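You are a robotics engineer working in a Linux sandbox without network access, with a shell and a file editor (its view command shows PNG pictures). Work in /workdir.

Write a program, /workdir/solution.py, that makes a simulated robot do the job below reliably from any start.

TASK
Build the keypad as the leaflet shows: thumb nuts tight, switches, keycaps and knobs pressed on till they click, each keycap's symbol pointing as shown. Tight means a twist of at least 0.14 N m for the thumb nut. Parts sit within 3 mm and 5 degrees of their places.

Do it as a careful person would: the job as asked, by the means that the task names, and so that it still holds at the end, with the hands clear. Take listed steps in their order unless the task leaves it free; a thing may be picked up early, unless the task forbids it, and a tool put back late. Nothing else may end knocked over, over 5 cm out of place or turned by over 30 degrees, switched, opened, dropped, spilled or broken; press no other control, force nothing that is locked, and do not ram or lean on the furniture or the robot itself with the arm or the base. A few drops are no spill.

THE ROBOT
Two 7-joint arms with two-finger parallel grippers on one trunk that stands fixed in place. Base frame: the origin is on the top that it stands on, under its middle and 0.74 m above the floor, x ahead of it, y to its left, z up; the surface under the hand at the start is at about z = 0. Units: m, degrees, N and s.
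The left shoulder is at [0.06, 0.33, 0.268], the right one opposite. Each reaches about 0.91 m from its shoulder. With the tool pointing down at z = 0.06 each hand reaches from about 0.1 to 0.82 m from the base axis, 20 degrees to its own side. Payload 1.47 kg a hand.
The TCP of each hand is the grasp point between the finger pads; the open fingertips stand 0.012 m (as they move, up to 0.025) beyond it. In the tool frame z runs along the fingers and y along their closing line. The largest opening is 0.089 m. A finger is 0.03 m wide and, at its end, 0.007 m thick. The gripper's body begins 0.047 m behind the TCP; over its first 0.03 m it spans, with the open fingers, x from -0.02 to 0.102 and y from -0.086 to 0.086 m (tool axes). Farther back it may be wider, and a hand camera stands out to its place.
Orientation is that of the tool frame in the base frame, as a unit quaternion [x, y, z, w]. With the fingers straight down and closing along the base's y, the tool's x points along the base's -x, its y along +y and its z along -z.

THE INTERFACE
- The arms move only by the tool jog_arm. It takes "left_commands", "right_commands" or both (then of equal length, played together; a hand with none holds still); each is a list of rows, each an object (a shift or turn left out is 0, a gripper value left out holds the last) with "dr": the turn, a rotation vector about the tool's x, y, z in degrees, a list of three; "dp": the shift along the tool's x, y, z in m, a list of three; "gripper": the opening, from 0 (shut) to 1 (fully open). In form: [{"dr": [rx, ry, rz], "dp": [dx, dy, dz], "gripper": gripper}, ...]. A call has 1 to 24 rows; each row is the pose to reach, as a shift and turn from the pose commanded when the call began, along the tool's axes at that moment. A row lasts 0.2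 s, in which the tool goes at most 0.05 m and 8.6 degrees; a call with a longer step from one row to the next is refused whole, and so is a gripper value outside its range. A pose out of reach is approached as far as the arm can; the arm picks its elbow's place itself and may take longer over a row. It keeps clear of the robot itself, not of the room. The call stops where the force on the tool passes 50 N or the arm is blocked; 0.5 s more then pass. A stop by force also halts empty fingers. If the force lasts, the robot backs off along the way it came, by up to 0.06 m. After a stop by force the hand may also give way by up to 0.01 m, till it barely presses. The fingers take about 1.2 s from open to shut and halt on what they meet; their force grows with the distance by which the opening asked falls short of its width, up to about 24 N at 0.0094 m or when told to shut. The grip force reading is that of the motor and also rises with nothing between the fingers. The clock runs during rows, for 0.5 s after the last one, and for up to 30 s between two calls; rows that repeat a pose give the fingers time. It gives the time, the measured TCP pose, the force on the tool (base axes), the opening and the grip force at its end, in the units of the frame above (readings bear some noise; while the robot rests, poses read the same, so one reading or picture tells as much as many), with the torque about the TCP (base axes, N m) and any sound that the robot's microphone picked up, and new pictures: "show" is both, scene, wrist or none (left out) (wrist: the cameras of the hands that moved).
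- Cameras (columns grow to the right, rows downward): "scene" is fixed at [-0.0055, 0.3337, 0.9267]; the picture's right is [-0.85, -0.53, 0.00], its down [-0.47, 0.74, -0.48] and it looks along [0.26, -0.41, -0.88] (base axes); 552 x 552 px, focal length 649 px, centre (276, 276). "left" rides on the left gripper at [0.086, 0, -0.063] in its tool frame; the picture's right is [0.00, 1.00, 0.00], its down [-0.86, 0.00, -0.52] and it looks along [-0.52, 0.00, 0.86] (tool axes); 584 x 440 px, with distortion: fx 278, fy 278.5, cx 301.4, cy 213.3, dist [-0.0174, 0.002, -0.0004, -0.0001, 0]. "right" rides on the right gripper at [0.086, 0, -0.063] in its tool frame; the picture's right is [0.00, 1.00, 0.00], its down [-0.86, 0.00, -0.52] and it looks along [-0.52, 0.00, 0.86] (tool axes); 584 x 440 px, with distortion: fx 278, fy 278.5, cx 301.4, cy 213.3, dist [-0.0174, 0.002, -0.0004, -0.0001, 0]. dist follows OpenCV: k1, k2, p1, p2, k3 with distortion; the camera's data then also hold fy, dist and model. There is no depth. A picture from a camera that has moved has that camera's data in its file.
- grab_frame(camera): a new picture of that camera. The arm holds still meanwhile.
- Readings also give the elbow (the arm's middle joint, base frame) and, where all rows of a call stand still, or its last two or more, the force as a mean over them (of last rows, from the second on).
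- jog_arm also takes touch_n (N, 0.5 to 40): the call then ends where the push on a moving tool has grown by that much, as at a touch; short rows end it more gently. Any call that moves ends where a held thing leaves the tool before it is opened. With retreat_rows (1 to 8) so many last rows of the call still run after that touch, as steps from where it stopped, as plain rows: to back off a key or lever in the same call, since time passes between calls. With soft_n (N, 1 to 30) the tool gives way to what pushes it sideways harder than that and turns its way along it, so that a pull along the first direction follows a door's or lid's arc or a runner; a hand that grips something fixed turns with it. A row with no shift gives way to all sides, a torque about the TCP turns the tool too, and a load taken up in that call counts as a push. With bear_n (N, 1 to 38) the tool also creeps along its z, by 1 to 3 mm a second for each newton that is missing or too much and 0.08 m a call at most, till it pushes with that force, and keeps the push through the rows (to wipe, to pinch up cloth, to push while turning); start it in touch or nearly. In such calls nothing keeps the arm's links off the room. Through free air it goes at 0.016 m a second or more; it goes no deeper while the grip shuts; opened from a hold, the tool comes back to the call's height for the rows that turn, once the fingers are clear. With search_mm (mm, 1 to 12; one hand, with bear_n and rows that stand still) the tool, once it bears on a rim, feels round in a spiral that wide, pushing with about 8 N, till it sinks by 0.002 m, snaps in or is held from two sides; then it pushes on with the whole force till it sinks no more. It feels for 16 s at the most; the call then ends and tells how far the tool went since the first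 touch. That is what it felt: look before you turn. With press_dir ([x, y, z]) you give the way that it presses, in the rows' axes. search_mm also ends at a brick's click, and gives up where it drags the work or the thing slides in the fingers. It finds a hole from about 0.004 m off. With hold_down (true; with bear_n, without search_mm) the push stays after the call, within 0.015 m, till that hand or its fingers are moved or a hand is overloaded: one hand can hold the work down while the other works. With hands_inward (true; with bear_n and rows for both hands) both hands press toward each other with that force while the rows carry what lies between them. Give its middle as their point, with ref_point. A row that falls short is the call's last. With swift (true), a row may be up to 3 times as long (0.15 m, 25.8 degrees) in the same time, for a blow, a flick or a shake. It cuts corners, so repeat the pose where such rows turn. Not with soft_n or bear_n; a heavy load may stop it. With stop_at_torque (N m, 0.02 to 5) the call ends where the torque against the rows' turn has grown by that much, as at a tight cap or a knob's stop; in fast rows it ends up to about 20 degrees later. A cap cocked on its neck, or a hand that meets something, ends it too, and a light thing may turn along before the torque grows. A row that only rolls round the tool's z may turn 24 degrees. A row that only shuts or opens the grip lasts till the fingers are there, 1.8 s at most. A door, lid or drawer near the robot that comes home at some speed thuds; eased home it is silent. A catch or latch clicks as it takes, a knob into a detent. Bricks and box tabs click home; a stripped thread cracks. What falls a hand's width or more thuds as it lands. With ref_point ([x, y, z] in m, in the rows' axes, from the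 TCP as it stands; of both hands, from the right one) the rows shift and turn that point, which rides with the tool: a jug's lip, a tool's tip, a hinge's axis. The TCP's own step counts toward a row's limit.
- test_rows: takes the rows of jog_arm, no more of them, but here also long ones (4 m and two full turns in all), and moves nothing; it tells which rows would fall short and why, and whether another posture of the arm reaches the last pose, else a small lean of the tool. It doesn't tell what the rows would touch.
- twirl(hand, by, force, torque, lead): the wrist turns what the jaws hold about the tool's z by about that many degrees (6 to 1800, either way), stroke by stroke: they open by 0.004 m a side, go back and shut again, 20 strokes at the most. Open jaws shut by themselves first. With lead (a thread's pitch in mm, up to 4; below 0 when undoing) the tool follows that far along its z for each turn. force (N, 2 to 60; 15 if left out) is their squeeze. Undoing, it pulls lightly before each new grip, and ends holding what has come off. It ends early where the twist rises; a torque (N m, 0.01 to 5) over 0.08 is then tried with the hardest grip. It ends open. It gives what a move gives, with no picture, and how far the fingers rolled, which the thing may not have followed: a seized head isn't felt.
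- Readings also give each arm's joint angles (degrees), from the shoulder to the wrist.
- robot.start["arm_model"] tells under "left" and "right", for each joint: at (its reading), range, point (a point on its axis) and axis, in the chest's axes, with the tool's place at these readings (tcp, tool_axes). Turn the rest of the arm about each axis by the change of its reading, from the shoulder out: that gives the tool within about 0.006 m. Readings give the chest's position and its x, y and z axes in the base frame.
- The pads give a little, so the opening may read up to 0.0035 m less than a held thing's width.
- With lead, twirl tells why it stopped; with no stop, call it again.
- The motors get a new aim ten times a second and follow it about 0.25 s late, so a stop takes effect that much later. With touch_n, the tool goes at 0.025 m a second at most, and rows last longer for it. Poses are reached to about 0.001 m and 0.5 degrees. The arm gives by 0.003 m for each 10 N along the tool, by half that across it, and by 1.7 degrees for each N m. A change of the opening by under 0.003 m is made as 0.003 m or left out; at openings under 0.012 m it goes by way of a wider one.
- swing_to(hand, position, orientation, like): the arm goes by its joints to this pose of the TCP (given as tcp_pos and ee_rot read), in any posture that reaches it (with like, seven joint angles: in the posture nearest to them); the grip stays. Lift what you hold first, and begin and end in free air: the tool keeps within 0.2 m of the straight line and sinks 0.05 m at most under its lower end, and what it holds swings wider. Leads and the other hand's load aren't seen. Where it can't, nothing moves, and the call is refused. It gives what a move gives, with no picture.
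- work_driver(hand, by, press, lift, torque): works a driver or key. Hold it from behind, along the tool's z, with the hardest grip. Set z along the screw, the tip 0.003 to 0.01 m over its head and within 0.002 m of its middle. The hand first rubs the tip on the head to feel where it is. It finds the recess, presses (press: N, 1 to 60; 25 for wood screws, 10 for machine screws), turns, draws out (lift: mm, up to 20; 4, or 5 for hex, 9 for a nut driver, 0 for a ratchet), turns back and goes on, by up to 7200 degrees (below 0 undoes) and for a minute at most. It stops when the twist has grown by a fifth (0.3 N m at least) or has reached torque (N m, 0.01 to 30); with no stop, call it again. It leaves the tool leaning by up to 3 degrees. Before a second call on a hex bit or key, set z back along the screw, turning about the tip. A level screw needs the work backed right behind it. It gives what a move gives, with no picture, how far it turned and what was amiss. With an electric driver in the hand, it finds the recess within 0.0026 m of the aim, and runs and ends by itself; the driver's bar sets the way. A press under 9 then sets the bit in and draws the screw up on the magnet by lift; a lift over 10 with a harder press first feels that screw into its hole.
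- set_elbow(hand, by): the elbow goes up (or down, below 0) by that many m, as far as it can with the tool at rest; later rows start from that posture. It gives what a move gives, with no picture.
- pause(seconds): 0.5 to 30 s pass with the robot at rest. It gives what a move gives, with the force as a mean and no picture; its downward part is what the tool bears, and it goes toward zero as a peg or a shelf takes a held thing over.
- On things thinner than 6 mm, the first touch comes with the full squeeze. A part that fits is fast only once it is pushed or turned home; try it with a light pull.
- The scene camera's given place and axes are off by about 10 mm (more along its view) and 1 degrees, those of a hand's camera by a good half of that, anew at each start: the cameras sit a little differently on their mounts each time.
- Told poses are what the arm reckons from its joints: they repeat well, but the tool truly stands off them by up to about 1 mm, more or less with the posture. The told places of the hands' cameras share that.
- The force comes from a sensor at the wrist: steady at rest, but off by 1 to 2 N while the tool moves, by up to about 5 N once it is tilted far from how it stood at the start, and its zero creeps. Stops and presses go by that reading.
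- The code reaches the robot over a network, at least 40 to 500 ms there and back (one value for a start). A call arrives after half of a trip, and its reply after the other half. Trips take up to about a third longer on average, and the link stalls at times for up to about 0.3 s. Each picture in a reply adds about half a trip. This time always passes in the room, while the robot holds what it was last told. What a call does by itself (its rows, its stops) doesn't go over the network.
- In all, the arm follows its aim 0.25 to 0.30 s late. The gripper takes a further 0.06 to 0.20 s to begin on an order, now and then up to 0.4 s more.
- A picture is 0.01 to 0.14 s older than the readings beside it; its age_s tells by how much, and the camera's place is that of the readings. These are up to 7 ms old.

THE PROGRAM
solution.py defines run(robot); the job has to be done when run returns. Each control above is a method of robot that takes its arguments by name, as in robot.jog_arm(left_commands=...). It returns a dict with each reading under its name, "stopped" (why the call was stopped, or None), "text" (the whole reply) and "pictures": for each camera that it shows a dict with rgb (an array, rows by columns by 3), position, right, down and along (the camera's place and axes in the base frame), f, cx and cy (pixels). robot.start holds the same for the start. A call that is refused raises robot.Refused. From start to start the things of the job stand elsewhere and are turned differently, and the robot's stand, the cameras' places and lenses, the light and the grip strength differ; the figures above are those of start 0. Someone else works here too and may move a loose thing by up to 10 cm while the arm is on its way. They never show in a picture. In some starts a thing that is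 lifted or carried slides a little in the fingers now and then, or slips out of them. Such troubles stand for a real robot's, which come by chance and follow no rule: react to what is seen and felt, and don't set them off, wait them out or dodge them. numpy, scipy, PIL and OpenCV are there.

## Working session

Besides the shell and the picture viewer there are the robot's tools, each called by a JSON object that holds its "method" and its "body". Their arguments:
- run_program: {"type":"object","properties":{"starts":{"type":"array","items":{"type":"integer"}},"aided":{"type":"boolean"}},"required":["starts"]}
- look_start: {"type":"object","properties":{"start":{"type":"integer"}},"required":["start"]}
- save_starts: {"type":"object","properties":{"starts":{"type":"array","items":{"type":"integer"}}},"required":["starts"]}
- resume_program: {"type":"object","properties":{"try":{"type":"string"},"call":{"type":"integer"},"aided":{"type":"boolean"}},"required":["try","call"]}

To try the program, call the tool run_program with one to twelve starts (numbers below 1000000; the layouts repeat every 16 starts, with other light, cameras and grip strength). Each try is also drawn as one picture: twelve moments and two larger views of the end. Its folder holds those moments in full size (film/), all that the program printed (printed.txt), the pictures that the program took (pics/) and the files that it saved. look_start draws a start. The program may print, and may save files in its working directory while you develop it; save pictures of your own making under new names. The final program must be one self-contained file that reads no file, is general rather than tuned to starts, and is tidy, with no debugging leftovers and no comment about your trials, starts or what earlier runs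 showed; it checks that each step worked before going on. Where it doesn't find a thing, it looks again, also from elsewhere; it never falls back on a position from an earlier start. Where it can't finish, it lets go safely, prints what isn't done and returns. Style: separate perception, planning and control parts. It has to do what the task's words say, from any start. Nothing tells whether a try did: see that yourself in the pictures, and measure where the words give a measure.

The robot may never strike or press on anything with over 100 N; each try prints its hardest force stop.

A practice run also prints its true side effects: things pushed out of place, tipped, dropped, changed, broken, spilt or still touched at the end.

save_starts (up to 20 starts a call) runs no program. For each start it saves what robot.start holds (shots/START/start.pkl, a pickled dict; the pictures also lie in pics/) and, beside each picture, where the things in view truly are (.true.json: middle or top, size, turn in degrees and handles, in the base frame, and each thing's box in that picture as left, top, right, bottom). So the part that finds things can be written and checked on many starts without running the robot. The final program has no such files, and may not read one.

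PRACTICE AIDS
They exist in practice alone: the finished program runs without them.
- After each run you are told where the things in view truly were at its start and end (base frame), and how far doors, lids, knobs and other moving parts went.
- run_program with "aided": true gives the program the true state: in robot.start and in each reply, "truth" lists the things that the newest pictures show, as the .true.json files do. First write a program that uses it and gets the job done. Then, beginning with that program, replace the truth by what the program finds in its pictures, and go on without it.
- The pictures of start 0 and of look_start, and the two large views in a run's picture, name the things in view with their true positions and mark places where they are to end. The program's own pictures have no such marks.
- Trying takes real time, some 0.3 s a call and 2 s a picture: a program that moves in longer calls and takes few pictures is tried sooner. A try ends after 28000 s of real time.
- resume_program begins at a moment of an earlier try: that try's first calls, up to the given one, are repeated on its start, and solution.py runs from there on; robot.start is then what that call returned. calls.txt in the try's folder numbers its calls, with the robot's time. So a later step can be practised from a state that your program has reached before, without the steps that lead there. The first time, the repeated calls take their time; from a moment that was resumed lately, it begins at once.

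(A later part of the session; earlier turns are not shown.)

```bash
cd /workdir && cat src/a_geometry.py src/b_models.py
```

```text
"""Builds the six-key shortcut keypad with a two-armed robot.

The file has five parts: geometry and part models, perception, planning,
control, and the job that ties them together. Lengths are in metres and angles
in degrees; part models are written in millimetres. Poses are 4 x 4 matrices.
"""

import contextlib
import functools
import itertools
import math
import operator
from dataclasses import dataclass, replace

import cv2
import numpy as np
from scipy.spatial.transform import Rotation

MM = 0.001
HANDS = ("left", "right")
by_score = operator.itemgetter(0)  # Sorts tuples that begin with a score or a cost.


# ==========================================================================
# Geometry
# ==========================================================================

def make_pose(rotation=np.eye(3), position=(0, 0, 0)):
    pose = np.eye(4)
    pose[:3, :3], pose[:3, 3] = rotation, position
    return pose


def shift(x=0.0, y=0.0, z=0.0):
    return make_pose(position=(x, y, z))


def turn(axis, degrees):
    return make_pose(Rotation.from_euler(axis, degrees, degrees=True).as_matrix())


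def flat_pose(x, y, z, yaw):
    return shift(x, y, z) @ turn("z", yaw)


def invert(pose):
    return make_pose(pose[:3, :3].T, -pose[:3, :3].T @ pose[:3, 3])


def transform(pose, points):
    return np.asarray(points) @ pose[:3, :3].T + pose[:3, 3]


def small_pose(vector):
    """The pose given by a shift and a rotation vector in radians."""
    return make_pose(Rotation.from_rotvec(vector[3:]).as_matrix(), vector[:3])


def rotation_vector(pose):
    return Rotation.from_matrix(pose[:3, :3]).as_rotvec(degrees=True)


def yaw_of(pose):
    return np.degrees(np.arctan2(pose[1, 0], pose[0, 0]))


def tilt_of(pose):
    return np.degrees(np.arccos(min(1.0, abs(pose[2, 2]))))


def wrap(angle, period=360.0):
    return (angle + period / 2) % period - period / 2


def separation(pose, other):
    return np.linalg.norm(pose[:3, 3] - other[:3, 3])


def gap(pose, other):
    """The horizontal distance between two poses."""
    return np.linalg.norm(pose[:2, 3] - other[:2, 3])


def unit(vectors):
    return vectors / np.maximum(np.linalg.norm(vectors, axis=-1, keepdims=True), 1e-12)


def rectangle(half_x, half_y, x=0.0, y=0.0):
    return np.array([(1, -1), (1, 1), (-1, 1), (-1, -1)]) * (half_x, half_y) + (x, y)


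def circle(radius, x=0.0, y=0.0, corners=24):
    angles = np.arange(corners) * 2 * np.pi / corners
    return radius * np.stack([np.cos(angles), np.sin(angles)], 1) + (x, y)


def cross(arm_x, half_y, half_x, arm_y):
    """The outline of two crossed bars, one along x and one along y."""
    half = [(arm_x, -half_y), (arm_x, half_y), (half_x, half_y), (half_x, arm_y),
            (-half_x, arm_y), (-half_x, half_y)]
    return np.concatenate([half, np.negative(half)])


def lift_ring(outline, z):
    return np.column_stack([outline, np.full(len(outline), z)]) * MM


class Solid:
    """A convex body between two outlines that run counter-clockwise."""

    def __init__(self, low, z_low, high, z_high):
        self.low, self.high = lift_ring(low, z_low), lift_ring(high, z_high)
        self.sides = unit(np.cross(np.roll(self.low, -1, 0) - self.low, self.high - self.low))
        self.normals = np.vstack([self.sides, (0, 0, -1), (0, 0, 1)])
        self.offsets = np.r_[np.sum(self.sides * self.low, 1), -z_low * MM, z_high * MM]
        self.corners = np.vstack([self.low, self.high])

    def depth(self, points):
        """How far the points lie inside (below 0: about how far outside)."""
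        return np.min(self.offsets - points @ self.normals.T, axis=-1)

    def hides(self, points, eye, margin):
        near = points @ self.normals.T - self.offsets - margin
        far = eye @ self.normals.T - self.offsets - margin
        crossing = near / np.where(near == far, 1e-12, near - far)
        enter = np.where(near > 0, np.where(far < 0, crossing, 2.0), 0.0).max(1)
        leave = np.where((far > 0) & (near <= 0), crossing, 1.0).min(1)
        return enter < leave


class Shape:
    """A part as solids and as sample points on the edges that a camera can see."""

    def __init__(self, spacing):
        self.spacing = spacing * MM
        self.solids = []
        self.edges = np.zeros((0, 16))

    def line(self, start, end, face_a, face_b, weight=1.0, outline_only=False, ridge=False):
        length = np.linalg.norm(end - start)
        count = max(1, int(length / self.spacing))
        along = (np.arange(count)[:, None] + 0.5) / count
        common = np.r_[(end - start) / length, face_a, face_b, length / count, weight,
                       outline_only, ridge]
        rows = np.hstack([start + along * (end - start), np.tile(common, (count, 1))])
        self.edges = np.vstack([self.edges, rows])

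    def mark(self, outline, z, up=1, **style):
        """An outline on a level face."""
        ring = lift_ring(outline, z)
        for start, end in zip(ring, np.roll(ring, -1, 0)):
            self.line(start, end, (0, 0, up), (0, 0, up), **style)

    def body(self, low, z_low, z_high, high=None, foot=0.5, top=1.0, sides=1.0):
        """A solid; foot, top and sides weigh its lower, upper and rising edges."""
        solid = Solid(low, z_low, low if high is None else high, z_high)
        self.solids.append(solid)
        count = len(low)
        for i, normal in enumerate(solid.sides):
            j = (i + 1) % count
            if foot:
                self.line(solid.low[i], solid.low[j], normal, (0, 0, -1), foot)
            if top:
                self.line(solid.high[i], solid.high[j], normal, (0, 0, 1), top)
            if sides:
                self.line(solid.low[j], solid.high[j], normal, solid.sides[j], sides,
                          outline_only=count > 4)

    def facing(self, eye):
        """The edge samples that the part itself doesn't hide from an eye in its frame."""
        rays = eye - self.edges[:, :3]
        sees_a = np.sum(rays * self.edges[:, 6:9], 1) > 0
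        sees_b = np.sum(rays * self.edges[:, 9:12], 1) > 0
        edges = self.edges[np.where(self.edges[:, 14] > 0, sees_a ^ sees_b, sees_a | sees_b)]
        for solid in self.solids:
            edges = edges[~solid.hides(edges[:, :3], eye, -0.05 * MM)]
        return edges

    def add(self, other, pose):
        """Takes in another shape that stands upright at a pose in this one's frame."""
        edges = other.edges.copy()
        edges[:, :3] = transform(pose, edges[:, :3])
        edges[:, 3:12] = (edges[:, 3:12].reshape(-1, 3, 3) @ pose[:3, :3].T).reshape(-1, 9)
        self.edges = np.vstack([self.edges, edges])
        for solid in other.solids:
            low, high = (transform(pose, ring) / MM for ring in (solid.low, solid.high))
            self.solids.append(Solid(low[:, :2], low[0, 2], high[:, :2], high[0, 2]))

    @property
    def corners(self):
        return np.vstack([solid.corners for solid in self.solids])

    @property
    def size(self):
        return np.ptp(self.corners, axis=0)

    @property
    def middle(self):
        return shift(z=self.size[2] / 2)


# ==========================================================================
# Models of the parts and of the hand
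# ==========================================================================
# Each part's frame lies under its middle. The keypad's x runs to the right
# (toward the knobs) and its y to the back (away from the orange stripe).

CASE_TOP, BOARD_TOP, PLATE_FOOT, PLATE_TOP = 20, 22, 24, 27
STUD_TOP, STEM_TOP, SHAFT_TOP = 35, 37, 39
CAP_HEIGHT = 11
STUDS = ((-84, 0), (84, 0))
SHAFTS = ((44, 16), (44, -16))
KEYS = tuple((x, y) for y in (18, -18) for x in (-52, -24, 4))

# The symbols, each drawn pointing as the leaflet's view from above shows it.
ARROW = np.array([(-4.5, -1.4), (0.2, -1.4), (0.2, -3.9), (5.2, 0), (0.2, 3.9), (0.2, 1.4),
                  (-4.5, 1.4)])
SYMBOLS = {
    "red": -ARROW,
    "green": ARROW,
    "yellow": np.array([(0, -4.8), (2.5, 0), (2.5, 4.5), (-2.5, 4.5), (-2.5, 0)]),
    "white": np.array([(-3.0, -4.2), (4.8, 0), (-3.0, 4.2)]),
    "blue": ARROW[:, ::-1] * (-1, 1),
    "purple": np.array([(-3.0, -4.9), (-0.9, -4.9), (-0.9, -0.4), (5.2, 2.1), (-3.0, 4.9)]),
}
CAP_COLOURS = tuple(SYMBOLS)
DARK_SYMBOLS = ("yellow", "white")


def case_shape():
    shape = Shape(2)
    shape.body(rectangle(98, 31), 0.5, CASE_TOP, foot=0.3, sides=0.5)
    shape.mark(cross(40.5, 13.5, 11.9, 25.9), CASE_TOP)
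    for x, y in STUDS:
        shape.body(circle(2.5, x, y, 16), CASE_TOP, 33.7, foot=0, top=0.3)
    return shape


def add_encoders(shape, z):
    for x, y in SHAFTS:
        shape.body(rectangle(5.5, 5.5, x, y), z + 2, z + 7.1, foot=0, top=0.5, sides=0)
        shape.body(circle(3, x, y, 16), z + 7.1, z + 18.2, foot=0, top=0.3, sides=0.5)


def board_shape():
    shape = Shape(2)
    shape.body(rectangle(94.9, 28.95), 0, 2, foot=0, sides=0, top=0.6)
    add_encoders(shape, 0)
    for x, y in KEYS:
        shape.mark(rectangle(7, 7, x, y), 2, ridge=True)
    for x, y in STUDS:
        shape.mark(circle(3, x, y, 12), 2)
    for x, y in itertools.product((-70, -10, 68), (-24, 24)):
        shape.mark(circle(2.5, x, y, 12), 4)
    shape.mark(rectangle(5.1, 5.1, 24, 0), 2.4)
    return shape


def plate_shape():
    shape = Shape(2)
    shape.body(rectangle(95.05, 29.05), 0, 3, foot=0, sides=0)
    for x, y in KEYS + SHAFTS:
        shape.mark(rectangle(7, 7, x, y), 3)
    for x, y in STUDS:
        shape.mark(circle(2.8, x, y, 12), 3)
    return shape


def weight_shape():
    shape = Shape(2)
    shape.body(rectangle(39.9, 12.95), 0.5, 8.3)
    return shape


def round_shape(profile, bore):
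    """A turned part, by its radii and heights from the foot up."""
    shape = Shape(1)
    for (r_low, z_low), (r_high, z_high) in zip(profile, profile[1:]):
        shape.body(circle(r_low), z_low, z_high, circle(r_high), foot=float(z_low == 0))
    shape.mark(circle(bore, corners=12), 0, up=-1)
    return shape


def switch_shape():
    shape = Shape(1)
    shape.body(rectangle(5.8, 5.8), 0, 1.6, rectangle(6.9, 6.9), top=0.3)
    shape.body(rectangle(6.9, 6.9), 1.6, 5, foot=0, top=0)
    shape.body(rectangle(7.8, 7.8), 5, 5.6, foot=0.3, top=0.3, sides=0)
    shape.body(rectangle(7.2, 7.2), 5.6, 11.1, rectangle(6.5, 6.5), foot=0)
    shape.body(circle(2, corners=4), 11.1, 15, foot=0, top=0, sides=0.5)
    shape.mark(cross(2, 0.7, 0.7, 2), 15)
    return shape


def cap_shape(symbol=None):
    shape = Shape(1)
    shape.body(rectangle(8.9, 8.9), 0.2, 4, top=0)
    shape.body(rectangle(8.9, 8.9), 4, 10.6, rectangle(7.55, 7.55), foot=0, top=0.5)
    skirt, crown = shape.solids
    for i in range(4):
        shape.line(crown.low[i], crown.low[(i + 1) % 4], skirt.sides[i], crown.sides[i],
                   outline_only=True)
    shape.mark(rectangle(3.3, 3.3), 0.2, up=-1)
    if symbol is not None:
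        shape.mark(symbol, CAP_HEIGHT)
    return shape


SHAPES = {"case": case_shape(), "board": board_shape(), "plate": plate_shape(),
          "weight": weight_shape(), "switch": switch_shape(), "cap": cap_shape(),
          "nut": round_shape(((6.95, 0), (6.95, 2), (10.9, 3), (10.9, 12), (9.9, 13)), 3.4),
          "knob": round_shape(((9.9, 0), (9.9, 14), (8.9, 15)), 4.2)}
SHAPES.update({colour: cap_shape(symbol) for colour, symbol in SYMBOLS.items()})

LARGE = ("case", "weight", "board", "plate")
SMALL = ("nut", "switch", "knob") + CAP_COLOURS
ROUND = ("nut", "knob")
WIDE = ("case", "board", "plate")
COUNTS = {kind: 1 for kind in LARGE + CAP_COLOURS} | {"nut": 2, "switch": 6, "knob": 2}
NAMES = ({kind: kind for kind in LARGE + SMALL} | {"nut": "thumb nut"}
         | {colour: f"{colour} keycap" for colour in CAP_COLOURS})
RESTING_TILTS = {"nut": (0, 35, 90, 180), "knob": (0, 35, 90, 180),
                 "switch": (0, 35, 56, 74, 102, 144), "cap": (0, 35, 90, 101, 180)}


@dataclass(frozen=True)
class Site:
    """A part's place on the keypad. Its foot would meet a rim at the height rim; below the
    height entered it has found its way in, and at z it is home."""
    kind: str
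    x: float
    y: float
    rim: float
    entered: float
    z: float

    @property
    def name(self):
        return NAMES[self.kind]

    @property
    def seat(self):
        return shift(self.x * MM, self.y * MM, self.z * MM)

    @property
    def entry(self):
        """Where the fingers let go; they can't follow the weight to the floor of its pocket."""
        return shift(z=(self.entered - self.z) * MM * (self.kind == "weight")) @ self.seat


WEIGHT_SITE = Site("weight", 0, 0, CASE_TOP, 18, 11)
BOARD_SITE = Site("board", 0, 0, STUD_TOP, 22, CASE_TOP)
PLATE_SITE = Site("plate", 0, 0, SHAFT_TOP, 26, PLATE_FOOT)
NUT_SITES = [Site("nut", x, y, STUD_TOP, 32.7, PLATE_TOP) for x, y in STUDS]
CLICK_SITES = (
    [Site("switch", x, y, PLATE_TOP, 24.3, BOARD_TOP) for x, y in KEYS]
    + [Site(colour, x, y, STEM_TOP, 36, 33.5) for colour, (x, y) in zip(CAP_COLOURS, KEYS)]
    + [Site("knob", x, y, SHAFT_TOP, 35, 29.5) for x, y in SHAFTS])
SITES = [WEIGHT_SITE, BOARD_SITE, PLATE_SITE] + NUT_SITES + CLICK_SITES

# Where the fingers close on a large part: x, y, height of the tips, yaw, width, a cost, and
# whether the part can be fitted in that grip. On a small part: height of the tips, width.
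LARGE_HOLDS = {
    "case": [(x, 0, 5, yaw, 62, abs(x) / 25, False) for x in (0, 25, -25) for yaw in (0, 180)],
    "weight": [(x, 0, 4, yaw, 26, abs(x) / 25, abs(x) < 20)
               for x in (0, 15, -15, 30, -30) for yaw in (0, 180)],
    "board": [(44, 0, 8, yaw, 38, 0, yaw == 0) for yaw in (0, 180)]
    + [(x, y, 8.5, yaw, 6, 1.5, False) for x, y in SHAFTS for yaw in (90, 270)],
    "plate": [(x, 0, -1.5, yaw, 58, abs(x) / 25, True) for x in (0, 20, -20) for yaw in (0, 180)],
}
SMALL_HOLDS = {"nut": (3.5, 21.8), "knob": (4, 19.8), "switch": (6.5, 14.2), "cap": (2, 17.8)}

# Colours against the grey mat: log(red / green), log(blue / green), log(brightness).
BRASS, BLACK = (0.29, -1.0, -0.1), (0.04, -0.02, -0.65)
TINTS = {"mat": (0, 0, 0), "wood": (0.2, -0.49, 0), "case": (-0.17, 0.29, -0.46),
         "board": (-0.7, -0.49, -0.42), "plate": (0.04, -0.07, 0.32), "weight": BRASS,
         "nut": BRASS, "switch": BLACK, "knob": BLACK, "red": (1.05, -0.11, -0.25),
         "green": (-0.78, -0.63, -0.25), "yellow": (0.17, -1.25, 0.05),
         "white": (0.03, -0.05, 0.6), "blue": (-0.4, 0.68, -0.05), "purple": (0.48, 0.74, 0)}

SHOULDERS = {"left": np.array([0.06, 0.33]), "right": np.array([0.06, -0.33])}
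SHOULDER_HEIGHT = 0.268
ROBOT_FEET = ((SHOULDERS["left"], 0.064), (SHOULDERS["right"], 0.064), (np.zeros(2), 0.045))
FULL_OPENING = 0.089
CAMERA_MOUNT = make_pose(
    np.array([(0, 1, 0), (-0.8559, 0, -0.5171), (-0.5171, 0, 0.8559)]).T, (0.086, 0, -0.063))


def tip_reach(opening):
    """How far the fingertips stand beyond the TCP; they swing on links of 55 mm."""
    return -0.0298 + np.sqrt(0.055 ** 2 - (opening / 2 - 0.009) ** 2)


def finger_solids(opening):
    """The fingers and their links in the tool frame."""
    tip, pad = tip_reach(opening) / MM, opening / 2 / MM
    solids = []
    for side in (1, -1):
        solids.append(Solid(rectangle(16, 7, 0, side * (pad + 7)), tip - 42,
                            rectangle(16, 4, 0, side * (pad + 4)), tip - 1.5))
        solids.append(Solid(rectangle(19, 28, 0, side * (pad + 28)), tip - 80,
                            rectangle(19, 9, 0, side * (pad + 11)), tip - 37))
    return solids


@functools.lru_cache(maxsize=256)
def hand_points(opening):
    """Points all over the hand in the tool frame, with a margin in front of its hard body."""
    def slab(z, xs, ys):
        return np.array([(x, side * y, z) for x in xs for y in ys for side in (1, -1)])

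    tip, pad = tip_reach(opening) / MM, opening / 2 / MM
    across = np.linspace(-15, 15, 9)
    slabs = [slab(tip - back, across, np.linspace(pad, pad + thick, 3))
             for back, thick in ((0, 7), (7, 8), (16, 9), (28, 12))]
    slabs.append(slab(tip - 45, across[::4], np.linspace(pad, pad + 26, 3)))
    for z, step in ((-41, 7), (-77, 20)):
        slabs.append(slab(z, np.arange(-22, 24, step), np.arange(max(pad + 44, 54), 0, -step)))
        slabs.append(slab(z, np.arange(104, 24, -step), np.arange(46, 0, -step)))
    for z, radius in ((-100, 42), (-150, 42), (-200, 55), (-270, 55)):
        slabs.append(np.column_stack([circle(radius, corners=12), np.full(12, z)]))
    return np.vstack(slabs) * MM


def finger_outline():
    """The outline of the open fingers as the hand's camera sees it, in the tool frame."""
    lines = np.array([
        [(-14.07, 44.32, 6.19), (-14.23, 44.39, -23.51)],
        [(10.45, 44.24, 10.18), (-7.90, 44.28, 10.20)],
        [(15.72, 52.35, 9.57), (15.35, 47.96, 10.17)],
        [(16.72, 50.86, -2.56), (16.75, 50.80, 8.03)],
        [(8.49, 58.06, -27.43), (9.02, 57.54, -6.60)],
        [(14.13, 57.16, -28.97), (14.28, 53.45, -28.15)]]) * MM
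    shape = Shape(1)
    for start, end in lines:
        shape.line(start, end, (0, 0, -1), (0, 0, -1))
        shape.line(end * (1, -1, 1), start * (1, -1, 1), (0, 0, -1), (0, 0, -1))
    return shape
```

```bash
cd /workdir && cat src/e_planning.py
```

```text
# ==========================================================================
# Planning: what lies where, and how a hand can get at it
# ==========================================================================

LEAST_STRETCH = 0.13  # Folded tighter than this, an arm swings its elbow down to the table.
FINGERS_DOWN = make_pose(np.diag([-1.0, 1.0, -1.0]))
ROW_SHIFT, ROW_TURN = 0.045, 7.8
HALF_FINGER = 0.015
HOVER = 0.055
LEANS = (12, -12, 24, -24, 34, -36, -48, -58)
FLIP_PITCHES = range(-64, 0, 8)


@dataclass(eq=False)
class Grasp:
    """A way to take a part; purpose is "fit", "move" or "flip"."""
    hand: str
    tool: np.ndarray
    width: float
    opening: float
    purpose: str
    cost: float
    spin: float = 0.0


class Obstacles:
    """Height maps of all that a hand has to keep clear of."""

    def __init__(self, room, but=None):
        known = np.zeros(MAP_SIZE, np.float32)
        for solid, pose in room.blockers(but):
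            inside = cv2.fillConvexPoly(np.zeros(MAP_SIZE, np.uint8), footprint(solid, pose), 1) > 0
            top = transform(pose, solid.high)
            normal = pose[:3, 2]
            if normal[2] > 0.8:
                heights = top[0, 2] - (MAP_POINTS[inside] - top[0, :2]) @ normal[:2] / normal[2]
            else:
                heights = transform(pose, solid.corners)[:, 2].max()
            known[inside] = np.maximum(known[inside], heights)
        for middle, radius in ROBOT_FEET:
            distance = np.linalg.norm(MAP_POINTS - middle, axis=-1)
            known[distance < radius] = 0.012
            known[distance < radius - 0.018] = 0.4
        self.maps = np.dstack([known, cv2.dilate(known, disc(0.003)), cv2.dilate(known, disc(0.009)),
                               np.float32(room.clutter)])
        self.clearance = CELL * cv2.distanceTransform(
            np.uint8((known == 0) & (room.clutter == 0)), cv2.DIST_L2, 5)

    def risk(self, points):
        """0 where the points are clear of everything, 10 and more where they hit a known thing."""
        cells = np.clip(to_cells(points), 0, np.array(MAP_SIZE[::-1]) - 1)
        heights = sample(self.maps, cells, cv2.INTER_NEAREST)
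        depths = np.where(heights > 0, heights - points[..., 2:], 0).reshape(-1, 4)
        hit, graze, close, unsure = np.clip(depths.max(0), 0, None)
        return (10 * (hit > 0) + 6 * (graze > 0) + 20 * np.mean(depths[:, 1] > 0) + 1.2 * (close > 0)
                + 4 * np.tanh(unsure / 0.012) + unsure / 0.012 + 20 * np.mean(depths[:, 3] > 0))

    def hand_risk(self, tool, opening):
        return self.risk(transform(tool, hand_points(round(opening, 3))))


def tool_pose(position, yaw, pitch=0.0):
    """The tool with its fingers down. At yaw 0 they close along y and the camera is at -x;
    a pitch above 0 lowers the camera's side."""
    return flat_pose(*position, yaw) @ turn("y", -pitch) @ FINGERS_DOWN


def backed_off(tool, distance=HOVER):
    """A tool drawn back; one that leans first slides out a little, from under what it leans off."""
    return shift(*-0.008 * tool[:2, 2]) @ tool @ shift(z=-distance)


def heading(tool):
    return np.degrees(np.arctan2(-tool[0, 1], tool[1, 1]))


def bearing(hand, pose):
    """The direction and distance of a pose from a hand's shoulder."""
    x, y = pose[:2, 3] - SHOULDERS[hand]
    return np.degrees(np.arctan2(y, x)), np.hypot(x, y)


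def wrist_angle(hand, tool):
    return (heading(tool) - bearing(hand, tool)[0]) % 360


def stretch(hand, tool):
    """How far the wrist joint is from the shoulder, with the elbow straight up."""
    flange = (tool @ shift(z=-0.247))[:3, 3] - (*SHOULDERS[hand], SHOULDER_HEIGHT)
    outward = unit(flange * (1, 1, 0))
    return np.linalg.norm(flange - 0.076 * unit(outward - outward @ tool[:3, 2] * tool[:3, 2]))


def strain(hand, tool):
    """0 for a pose in the middle of an arm's range, growing toward its limits."""
    distance, span = bearing(hand, tool)[1], stretch(hand, tool)
    forearm = bearing(hand, tool @ shift(z=-0.27))[1]
    outward = np.degrees(np.arcsin(np.clip((distance - forearm) / 0.27, -1, 1)))
    own_foot = min(bearing(hand, tool @ shift(y=side))[1] for side in (0.02, -0.02))
    other_foot = bearing(HANDS[hand == "left"], tool)[1]
    return (20 * (span < LEAST_STRETCH + 0.004) + max(0.16 - span, 0) * 50
            + max(span - 0.38, 0) * 5 + max(span - 0.59, 0) * 150
            + max(0.118 - own_foot, 0) * 250 + max(0.25 - other_foot, 0) * 60
            + max(0.16 - other_foot, 0) * 250
            + max(outward - 10 - 90 * max(distance - 0.3, 0), 0) * 0.3
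            + max(abs(wrist_angle(hand, tool) - 175) - 150, 0) * 0.12)


def straight_path(start, end, pace=1.0):
    motion = invert(start) @ end
    vector = np.r_[motion[:3, 3], np.radians(rotation_vector(motion))]
    count = int(np.ceil(max(np.linalg.norm(vector[:3]) / ROW_SHIFT,
                            np.degrees(np.linalg.norm(vector[3:])) / ROW_TURN, 1e-6) / pace))
    return [start @ small_pose(vector * i / count) for i in range(1, count + 1)]


def arc_path(hand, start, end):
    """A way round the shoulder on which the wrist stays within its range."""
    def coordinates(pose):
        lean = rotation_vector(turn("z", -heading(pose)) @ pose @ FINGERS_DOWN)
        return np.r_[bearing(hand, pose), pose[2, 3], wrist_angle(hand, pose), lean]

    def pose_at(direction, distance, z, wrist, *lean):
        angle = np.radians(direction)
        x, y = SHOULDERS[hand] + distance * np.array([np.cos(angle), np.sin(angle)])
        return (flat_pose(x, y, z, direction + wrist)
                @ small_pose(np.r_[0, 0, 0, np.radians(lean)]) @ FINGERS_DOWN)

    first, last = coordinates(start), coordinates(end)
    change = last - first
    length = np.linalg.norm([np.radians(change[0]) * max(first[1], last[1]), *change[1:3]])
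    angle = np.linalg.norm([change[0] + change[3], *change[4:]])
    count = int(np.ceil(max(length / ROW_SHIFT, angle / ROW_TURN, abs(change[3]) / 12, 1e-6)))
    return [pose_at(*(first + change * i / count)) for i in range(1, count + 1)]


def open_air(hand, tool, z):
    """An upright pose with about the same wrist angle, away from the robot and the far side."""
    side = 1 if hand == "right" else -1
    direction = side * np.clip(side * bearing(hand, tool)[0], 30, 60)
    x, y = SHOULDERS[hand] + 0.33 * turn("z", direction)[:2, 0]
    return tool_pose((x, y, z), direction + np.clip(wrist_angle(hand, tool), 30, 330))


def routes(hand, start, end, points, obstacles):
    """Ways through free air for a hand whose outline is the points, the safest first."""
    def raised(pose, floor):
        return shift(z=max(floor - transform(pose, points)[:, 2].min(), 0)) @ pose

    if gap(start, end) < 3 * MM and np.linalg.norm(rotation_vector(invert(start) @ end)) < 3:
        return [straight_path(start, end)]
    ways = []
    for floor, detour in itertools.product((0.05, 0.09, 0.15), (False, True)):
        stops = [start, raised(start, floor), raised(end, floor), end]
        if detour:
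            stops[2:2] = [open_air(hand, stop, stop[2, 3]) for stop in stops[1:3]]
        path = [pose for a, b in zip(stops, stops[1:]) if not np.allclose(a, b, atol=1e-4)
                for pose in arc_path(hand, a, b)] or [end]
        flight = [pose for pose in path if min(gap(pose, start), gap(pose, end)) > 0.004] or [end]
        cost = max(obstacles.risk(transform(pose, points[::2]) - (0, 0, 0.008))
                   + max(strain(hand, pose) - 3, 0) for pose in flight)
        ways.append((cost + 8 * floor + 0.7 * detour, path))
    return [path for _, path in sorted(ways, key=by_score)]


def level_frame(part):
    """A level frame under a small part's middle; if it lies on its side, its top faces -x."""
    up = part.pose[:3, 2]
    on_side = abs(up[2]) < np.cos(np.radians(20))
    yaw = np.degrees(np.arctan2(-up[1], -up[0])) if on_side else yaw_of(part.pose)
    return flat_pose(*part.middle[:2, 3], part.corners[:, 2].min(), yaw), on_side


def pinch(frame, x, y, tip, yaw, pitch, width, middle=0.0, aside=0.0):
    """The tool round the point (x, y, middle) of a frame, its lowest corner at the height tip."""
    sine, cosine = np.sin(np.radians(pitch)), np.cos(np.radians(pitch))
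    depth = (middle - tip - HALF_FINGER * abs(sine) + aside * sine) / cosine
    return frame @ tool_pose((x, y, middle), yaw, pitch) @ shift(-aside, 0, depth - tip_reach(width))


def loose_pinches(square):
    """Ways to pinch a small part that lies in a tight place, as (pitch, side, short, cost).

    The fingers' lowest corner, on that side, stays so many millimetres short of the part's middle.
    """
    yield 0, 1, 15, 5 * (not square)
    for side, short in itertools.product((1, -1), (7, 3.5) if square else ()):
        yield 0, side, short, (10 - short) / 3
    for pitch, bare in itertools.product(LEANS, (1.5, 4, 6) if square else (1.5,)):
        short = bare / np.tan(np.radians(abs(pitch)))
        if short < 10:
            yield pitch, np.sign(pitch), short, abs(pitch) / 30 + bare ** 2 / 10 + 5 * (not square)


def holds(part):
    """The ways to close the fingers on a part, as (tool, width, purpose, cost)."""
    if part.kind in LARGE:
        for x, y, tip, yaw, width, cost, fits in LARGE_HOLDS[part.kind]:
            for pitch in (0,) + LEANS:
                low = tip if pitch == 0 or part.kind != "weight" else 1.5
                tool = pinch(part.pose, x * MM, y * MM, low * MM, yaw, pitch, width * MM,
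                             (low + 5) * MM)
                purpose = "fit" if fits and pitch == 0 and tilt_of(part.pose) < 25 else "move"
                yield tool, width * MM, purpose, cost + abs(pitch) / 30
        return
    frame, on_side = level_frame(part)
    middle = part.middle[2, 3] - frame[2, 3]
    level = tilt_of(part.pose) < 3
    for yaw in range(0, 360, 30):
        square = yaw % 90 == 0 or (part.kind in ROUND and not on_side)
        width = np.ptp(transform(invert(frame @ turn("z", yaw)), part.corners)[:, 1])
        if square and part.toppled and (yaw == 0 or not on_side):
            for pitch in (10, 0):
                tool = pinch(frame, 0, 0, 1.2 * MM, yaw, pitch, width, middle, -8 * MM)
                yield tool, width, "flip", 1 - pitch / 10
        if square and level and not part.toppled:
            tip, neck = SMALL_HOLDS.get(part.kind, SMALL_HOLDS["cap"])
            for aside in (0, 5, -5):
                tool = pinch(frame, 0, 0, tip * MM, yaw, 0, neck * MM, middle, aside * MM)
                yield tool, neck * MM, "fit", abs(aside) * 0.3
        for pitch, side, short, cost in loose_pinches(square):
            x, y = -side * short * MM * turn("z", yaw)[:2, 0]
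            tool = pinch(frame, x, y, MM, yaw, pitch, width, MM, side * HALF_FINGER)
            yield tool, width, "move", cost


def fitting_cost(hand, tool, width, room, obstacles):
    """How awkward a tool pose at the keypad is; the camera should look along the keypad."""
    local = invert(room.case.pose) @ tool
    camera = transform(local, CAMERA_MOUNT[:3, 3])
    return (strain(hand, tool) + obstacles.hand_risk(tool, width + 0.007)
            + 2.5 * abs(np.sin(np.radians(heading(local)))) + 4 * max(abs(camera[0]) - 0.08, 0))


def spins(part, tool):
    """The turns about its own axis with which a part is right at its site."""
    if part.kind in ROUND:
        return [yaw - heading(invert(part.pose) @ tool) for yaw in range(0, 360, 90)]
    return {"weight": (0, 180), "switch": (0, 90, 180, 270)}.get(part.kind, (0,))


def grasps(part, site, room, obstacles, busy_hand=None):
    """The grasps for a part, the best first; without a site, only those that move it aside."""
    found = []
    for tool, width, purpose, cost in holds(part):
        risk, opening = min(
            (obstacles.hand_risk(tool, opening) + extra, opening) for opening, extra in
            ((min(width + 0.014, FULL_OPENING), 0), (min(width + 0.008, FULL_OPENING), 0.5)))
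        cost += risk + sum(3 for failed in room.failed_grasps if gap(failed, tool) < 0.012
                           and np.linalg.norm(rotation_vector(invert(failed) @ tool)) < 8)
        for hand in HANDS:
            grasp = Grasp(hand, tool, width, opening, purpose,
                          cost + strain(hand, tool) + 0.4 * (hand != busy_hand))
            if purpose == "fit" and site is not None:
                for spin in spins(part, tool):
                    goal = room.case.pose @ site.entry @ turn("z", spin) @ invert(part.pose) @ tool
                    extra = (fitting_cost(hand, goal, width, room, obstacles)
                             + abs(wrist_angle(hand, goal) - wrist_angle(hand, tool)) / 600)
                    found.append(replace(grasp, cost=grasp.cost + extra, spin=spin))
            found.append(grasp if purpose == "flip" else
                         replace(grasp, purpose="move", cost=grasp.cost + 4.5))
    return sorted(found, key=lambda grasp: grasp.cost)


def carried_along(tool, old, new):
    """A tool pose that follows a part's middle from an old pose to a new one, and keeps its lean."""
    return (shift(*new[:3, 3]) @ turn("z", yaw_of(new @ invert(old))) @ shift(*-old[:3, 3]) @ tool)


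def lookouts(grasp, part, obstacles):
    """Poses over a grasp from which the camera sees the part as steeply as it can."""
    above = backed_off(grasp.tool)
    for ahead in (0.07, 0.045, 0.02) if part.kind in SMALL else ():
        pose = shift(*ahead * turn("z", heading(above))[:3, 0]) @ above
        _, down, along = transform(invert(pose @ CAMERA_MOUNT), part.middle[:3, 3])
        if (abs(down) < 0.55 * along and strain(grasp.hand, pose) < strain(grasp.hand, above) + 1.5
                and obstacles.hand_risk(shift(z=-0.01) @ pose, grasp.opening) < 0.5):
            yield pose
    yield above


def tucked_in(size):
    """Poses of a flat block, from its place on a pocket's rim, that bring one end of it in.

    A corner dips in well inside the walls and is run against them; then the block levels out.
    """
    corner = shift(*size[:2] / 2)
    for outward, z, roll, pitch in ((-2, 2, 7, 5), (-2, -1.8, 7, 5), (1.3, -1.8, 7, 5),
                                    (1, -2, 0, 5), (0.7, -2.5, 0, 2)):
        yield (corner @ shift(outward * MM, outward * MM, z * MM) @ turn("y", pitch)
               @ turn("x", -roll) @ invert(corner))


def feeling(kind, heights):
    """Offsets at which to try a part in its site: mm along the tool's x and y, degrees about z.

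    Each lies next to the one at which the part has sunk most, by the heights noted so far.
    """
    if kind in WIDE:
        spots = [(x, y, yaw) for x in (0, -1, 1) for y in (0, 0.6, -0.6, 1.2, -1.2)
                 for yaw in (0, 0.4, -0.4) if y or not yaw]
    else:
        spots = [(0.6 * i + 0.3 * j, 0.52 * j, 0) for i in range(-3, 4) for j in range(-3, 4)]
    best = (0, 0, 0)
    for _ in range(19):
        spot = min(spots, key=lambda spot: math.dist(spot, best) + 0.4 * math.hypot(*spot))
        spots.remove(spot)
        yield spot
        best = min(heights, key=lambda spot: heights[spot] + 0.4 * math.hypot(*spot))


def viewpoints(hand, middle, obstacles):
    """Tool poses from which a hand's camera sees a small part from three sides: (cost, poses)."""
    def options(direction):
        for aside, height in itertools.product((0, 30, -30, 60, -60), (0.06, 0.1, 0.15)):
            eye = flat_pose(*middle[:3, 3], direction) @ shift(-0.03 - height / 2, 0, height)
            tool = eye @ turn("z", aside) @ tool_pose((CAMERA_MOUNT[0, 3], 0, 0), 0)
            yield (strain(hand, tool) + obstacles.hand_risk(shift(z=-0.01) @ tool, FULL_OPENING)
                   + 15 * height + abs(wrist_angle(hand, tool) - 180) / 200), tool

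    stops = [min(options(bearing(hand, middle)[0] + side), key=by_score)
             for side in (60, 180, 300)]
    return sum(cost for cost, _ in stops), [tool for _, tool in stops]


def workable(case, room):
    """Whether a hand can work, and turn right round, at both ends of a case that stands there."""
    ends = [case @ shift(x * MM, y * MM) for x, y in STUDS]
    for end in ends:
        ring = transform(end, lift_ring(circle(110), 0))
        if sample(room.clutter, to_cells(ring)).max() > 0.09 or any(
                np.linalg.norm(end[:2, 3] - foot) < 0.12 + radius for foot, radius in ROBOT_FEET):
            return False
    return any(all(0.21 < bearing(hand, end)[1] < 0.66 for end in ends) for hand in HANDS)


def resting_pose(load, yaw, flip):
    """How a held part stands when it first meets the table, with its middle over the origin."""
    part = load.part
    if flip:
        pose = max((tool_pose((0, 0, 0), yaw, pitch) @ load.held for pitch in FLIP_PITCHES),
                   key=lambda pose: pose[2, 2])
    elif part.kind in LARGE:
        pose = turn("z", yaw)
    else:
        pose = turn("z", yaw) @ invert(level_frame(part)[0]) @ part.pose
    hand = transform(invert(load.held), hand_points(round(load.width, 3)))
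    body = np.vstack([part.shape.corners, hand])
    return shift(*-(pose @ part.shape.middle)[:2, 3], -transform(pose, body)[:, 2].min()) @ pose


def resting_places(load, hand, tool, room, flip=False):
    """Tool poses that set a held part down on free table, the best first."""
    part, obstacles, places = load.part, Obstacles(room, load.part), []
    spots = MAP_POINTS[::8, ::8].reshape(-1, 2)
    distances = np.linalg.norm(spots - SHOULDERS[hand], axis=1)
    spots = spots[(distances > 0.24) & (distances < 0.58) & (spots[:, 0] > 0.17)
                  & (np.abs(spots[:, 1]) < 0.3)]
    patch = np.array(list(itertools.product(*(
        np.linspace(-side / 2, side / 2, int(side / 0.008) + 2) for side in part.shape.size[:2]))))
    for yaw in range(0, 360, 15):
        pose, options = resting_pose(load, yaw, flip), []
        covered = spots[:, None] + patch @ turn("z", -yaw_of(pose))[:2, :2]
        free = sample(obstacles.clearance, to_cells(covered)).min(1)
        costs = (10 * (free < 0.004) - 3 * np.minimum(free / 0.035, 1)
                 + 2 * np.linalg.norm(spots - tool[:2, 3], axis=1))
        for i in np.argsort(costs)[:150 if part.kind == "case" or flip else 12]:
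            goal = shift(*spots[i]) @ pose @ invert(load.held)
            wrist = wrist_angle(hand, goal)
            if not (flip and abs(wrist % 180 - 90) > 20
                    or part.kind == "case" and not workable(goal @ load.held, room)):
                options.append((costs[i] + strain(hand, goal) + abs(wrist - wrist_angle(hand, tool)) / 300
                                + obstacles.hand_risk(goal, load.width + 0.012), goal))
        if options:
            cost, goal = min(options, key=by_score)
            site = room.next_site(part.kind)
            if site is not None and not flip and not part.toppled:
                cost += grasps(Part(part.kind, goal @ load.held), site, room, obstacles)[0].cost
            places.append((cost, goal))
    return [goal for _, goal in sorted(places, key=by_score)]
```

```bash
cd /workdir && cat src/f_control.py
```

```text
# ==========================================================================
# Control: moving, feeling and looking with one arm
# ==========================================================================

CALL_ROWS = 24
CREEPING_PACE = 0.07
NUT_PITCH = 0.8


def legs(path):
    return [path[first:first + CALL_ROWS] for first in range(0, len(path), CALL_ROWS)]


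class Setback(Exception):
    """A step didn't go as planned; the robot looks the table over and tries again."""


@dataclass
class Load:
    """A part in the fingers: its pose in the tool's frame, and how the camera saw it there."""
    part: Part
    width: float
    held: np.ndarray
    seen: np.ndarray


class Arm:
    """One arm. It keeps track of the commanded pose, from which the robot counts its rows."""

    def __init__(self, robot, hand):
        self.robot, self.hand, self.lens = robot, hand, Lens()
        self.load = None
        self.trim = np.zeros(3)  # The offset at which its last parts found their way in.
        self.rest(robot.start)

    def rest(self, reply):
        """Takes in a reply after which the commanded pose is the measured one."""
        self.reply = reply
        self.aim, self.aim_samples = self.pose, 3

    def reading(self, name):
        return self.reply[f"{self.hand}_{name}"]

    def reports(self, words):
        return words in self.reply["text"]

    @property
    def pose(self):
        return make_pose(Rotation.from_quat(self.reading("ee_rot")).as_matrix(),
                         self.reading("tcp_pos"))

    @property
    def opening(self):
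        return self.reading("grip_width")

    @property
    def outline(self):
        """Points all over the hand and what it holds, in the tool's frame."""
        points = hand_points(round(self.opening, 3))
        if self.load is None:
            return points
        corners = transform(self.load.held, self.load.part.shape.corners)
        return np.vstack([points, corners.repeat(2, 0)])

    def rows(self, path, opening=None):
        """Rows for a path; their turns run on past half a turn without a jump."""
        grip = {} if opening is None else {"gripper": float(np.clip(opening / FULL_OPENING, 0, 1))}
        rows, last = [], np.zeros(3)
        for step in (invert(self.aim) @ pose for pose in path):
            vector = rotation_vector(step)
            options = vector + np.outer((0, -360, 360), unit(vector))
            last = options[np.argmin(np.linalg.norm(options - last, axis=1))]
            rows.append(dict(dp=step[:3, 3].tolist(), dr=last.tolist(), **grip))
        return {f"{self.hand}_commands": rows}

    def reaches(self, *paths):
        """Whether the arm can follow these paths, one after the other."""
        picks = [path[i] for path in paths for i in np.unique(
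            np.linspace(len(path) - 1, 0, CALL_ROWS // len(paths)).round().astype(int))]
        if min(stretch(self.hand, pose) for pose in picks) < LEAST_STRETCH:
            return False
        try:
            return "every row is in reach" in self.robot.test_rows(**self.rows(picks))["text"]
        except self.robot.Refused:
            return False

    def jog(self, leg, opening=None, **options):
        """Plays one call's worth of poses; tells whether they ran to their end."""
        self.reply = self.robot.jog_arm(**self.rows(leg, opening), **options)
        done = not (self.reply["stopped"] or self.reports("out of reach"))
        if done:
            self.aim = leg[-1]
        elif self.reports("lies on the row's line"):
            line = unit((leg[-1] - [self.aim, *leg][-2])[:3, 3])
            nearest = min(leg, key=lambda pose: separation(pose, self.pose))
            self.aim = shift(*line * (line @ (self.pose - nearest)[:3, 3])) @ nearest
        else:
            self.rest(self.reply)
        if self.load and (self.reports("left the tool") or self.opening < 0.5 * self.load.width):
            kind, self.load = self.load.part.kind, None
            raise Setback(f"the {NAMES[kind]} slipped out of the fingers")
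        return done

    def arrive(self):
        """Lets a lagging arm catch up, and makes up for what it is off; tells whether it got there."""
        target = self.aim
        for _ in range(3):
            error = invert(self.aim) @ self.pose
            if np.linalg.norm(error[:3, 3]) < 2.5 * MM:
                self.aim_samples = min(self.aim_samples + 1, 8)
                error = np.r_[error[:3, 3], np.radians(rotation_vector(error))]
                self.aim = self.aim @ small_pose(error / self.aim_samples)
                return True
            self.jog([self.aim] * 4)
            self.rest(self.reply)
            if separation(self.aim, target) > 0.015 or not self.jog(straight_path(self.aim, target)):
                break
        return False

    def follow(self, path):
        """Runs along a path through free air; tells whether its end was reached."""
        return all(self.jog(leg) and self.arrive() for leg in legs(path))

    def move(self, target):
        if not self.follow(straight_path(self.aim, target)):
            raise Setback("the arm was stopped on a short move")

    def rise(self, height=HOVER):
        self.follow(straight_path(self.aim, shift(z=height) @ self.aim))

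    def back_off(self, length=HOVER):
        self.follow(straight_path(self.aim, backed_off(self.aim, length)))

    def creep(self, targets, force):
        """Goes slowly through poses; tells whether a touch of that force ended it."""
        stops = [self.aim, *targets]
        path = [pose for start, end in zip(stops, stops[1:])
                for pose in straight_path(start, end, CREEPING_PACE)]
        return not all(self.jog(leg, touch_n=force) for leg in legs(path))

    def route(self, end, obstacles):
        """The safest way to a pose that the arm can follow, or None."""
        ways = routes(self.hand, self.aim, end, self.outline, obstacles)[:4]
        return next(filter(self.reaches, ways), None)

    def fly(self, ends, obstacles):
        """Goes through free air to the first of the poses that is in reach; gives it, or None."""
        for end in ends:
            way = self.route(end, obstacles)
            if way and self.follow(way):
                return end
            if way and self.reply["stopped"]:
                raise Setback("the arm was stopped on its way")
        return None

    @property
    def twisted(self):
        """Whether the elbow has wandered so far aside that the joints may run out."""
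        joints = self.reading("joint angles")
        return abs(joints[2]) > 60 or abs(joints[4]) > 40

    def swing(self, end):
        """Goes by the joints to an upright pose in the air; failing that, it raises its elbow."""
        side = 1 if self.hand == "left" else -1
        like = [-side * bearing(self.hand, end)[0], -30, 0, 145, 0, 65,
                side * (wrist_angle(self.hand, end) - 180)]
        try:
            self.rest(self.robot.swing_to(
                hand=self.hand, position=end[:3, 3].tolist(), like=[float(angle) for angle in like],
                orientation=Rotation.from_matrix(end[:3, :3]).as_quat().tolist()))
        except self.robot.Refused:
            self.rest(self.robot.set_elbow(hand=self.hand, by=0.3))

    def grip(self, opening):
        self.jog([self.aim], opening)

    def release(self, slack=0.008):
        self.load = None
        self.grip(self.opening + slack)

    def press(self, force):
        """Pushes down in small steps, up to a force or a click; tells whether it clicked.

        Under load the arm bends away from its shoulder, so each step leads a little toward it.
        """
        idle, clicked = np.array(self.reading("wrist_force")), False
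        inward = unit(SHOULDERS[self.hand] - self.aim[:2, 3])
        for _ in range(14):
            push = self.reading("wrist_force") - idle
            depth = np.clip(0.3 * (force + 2 - push[2]), 1, 2.5)
            step = np.r_[0.4 * depth * inward + 0.15 * push[:2], -depth] * MM
            stopped = push[2] > force or not self.jog([shift(*step) @ self.aim] * 3)
            clicked = self.reports("snap")
            if clicked or stopped:
                break
        self.jog([make_pose(self.aim[:3, :3], self.pose[:3, 3])] * 2)
        self.rest(self.reply)
        return clicked

    def twirl(self, degrees, torque):
        """Screws down what lies between the fingers; tells whether the torque was reached."""
        self.load = None
        self.rest(self.robot.twirl(hand=self.hand, by=float(degrees), torque=torque, lead=NUT_PITCH))
        return self.reports("rose to the torque")

    def look(self):
        picture = self.robot.grab_frame(camera=self.hand)["pictures"][self.hand]
        return View(picture, self.lens, self.pose, self.opening)
```

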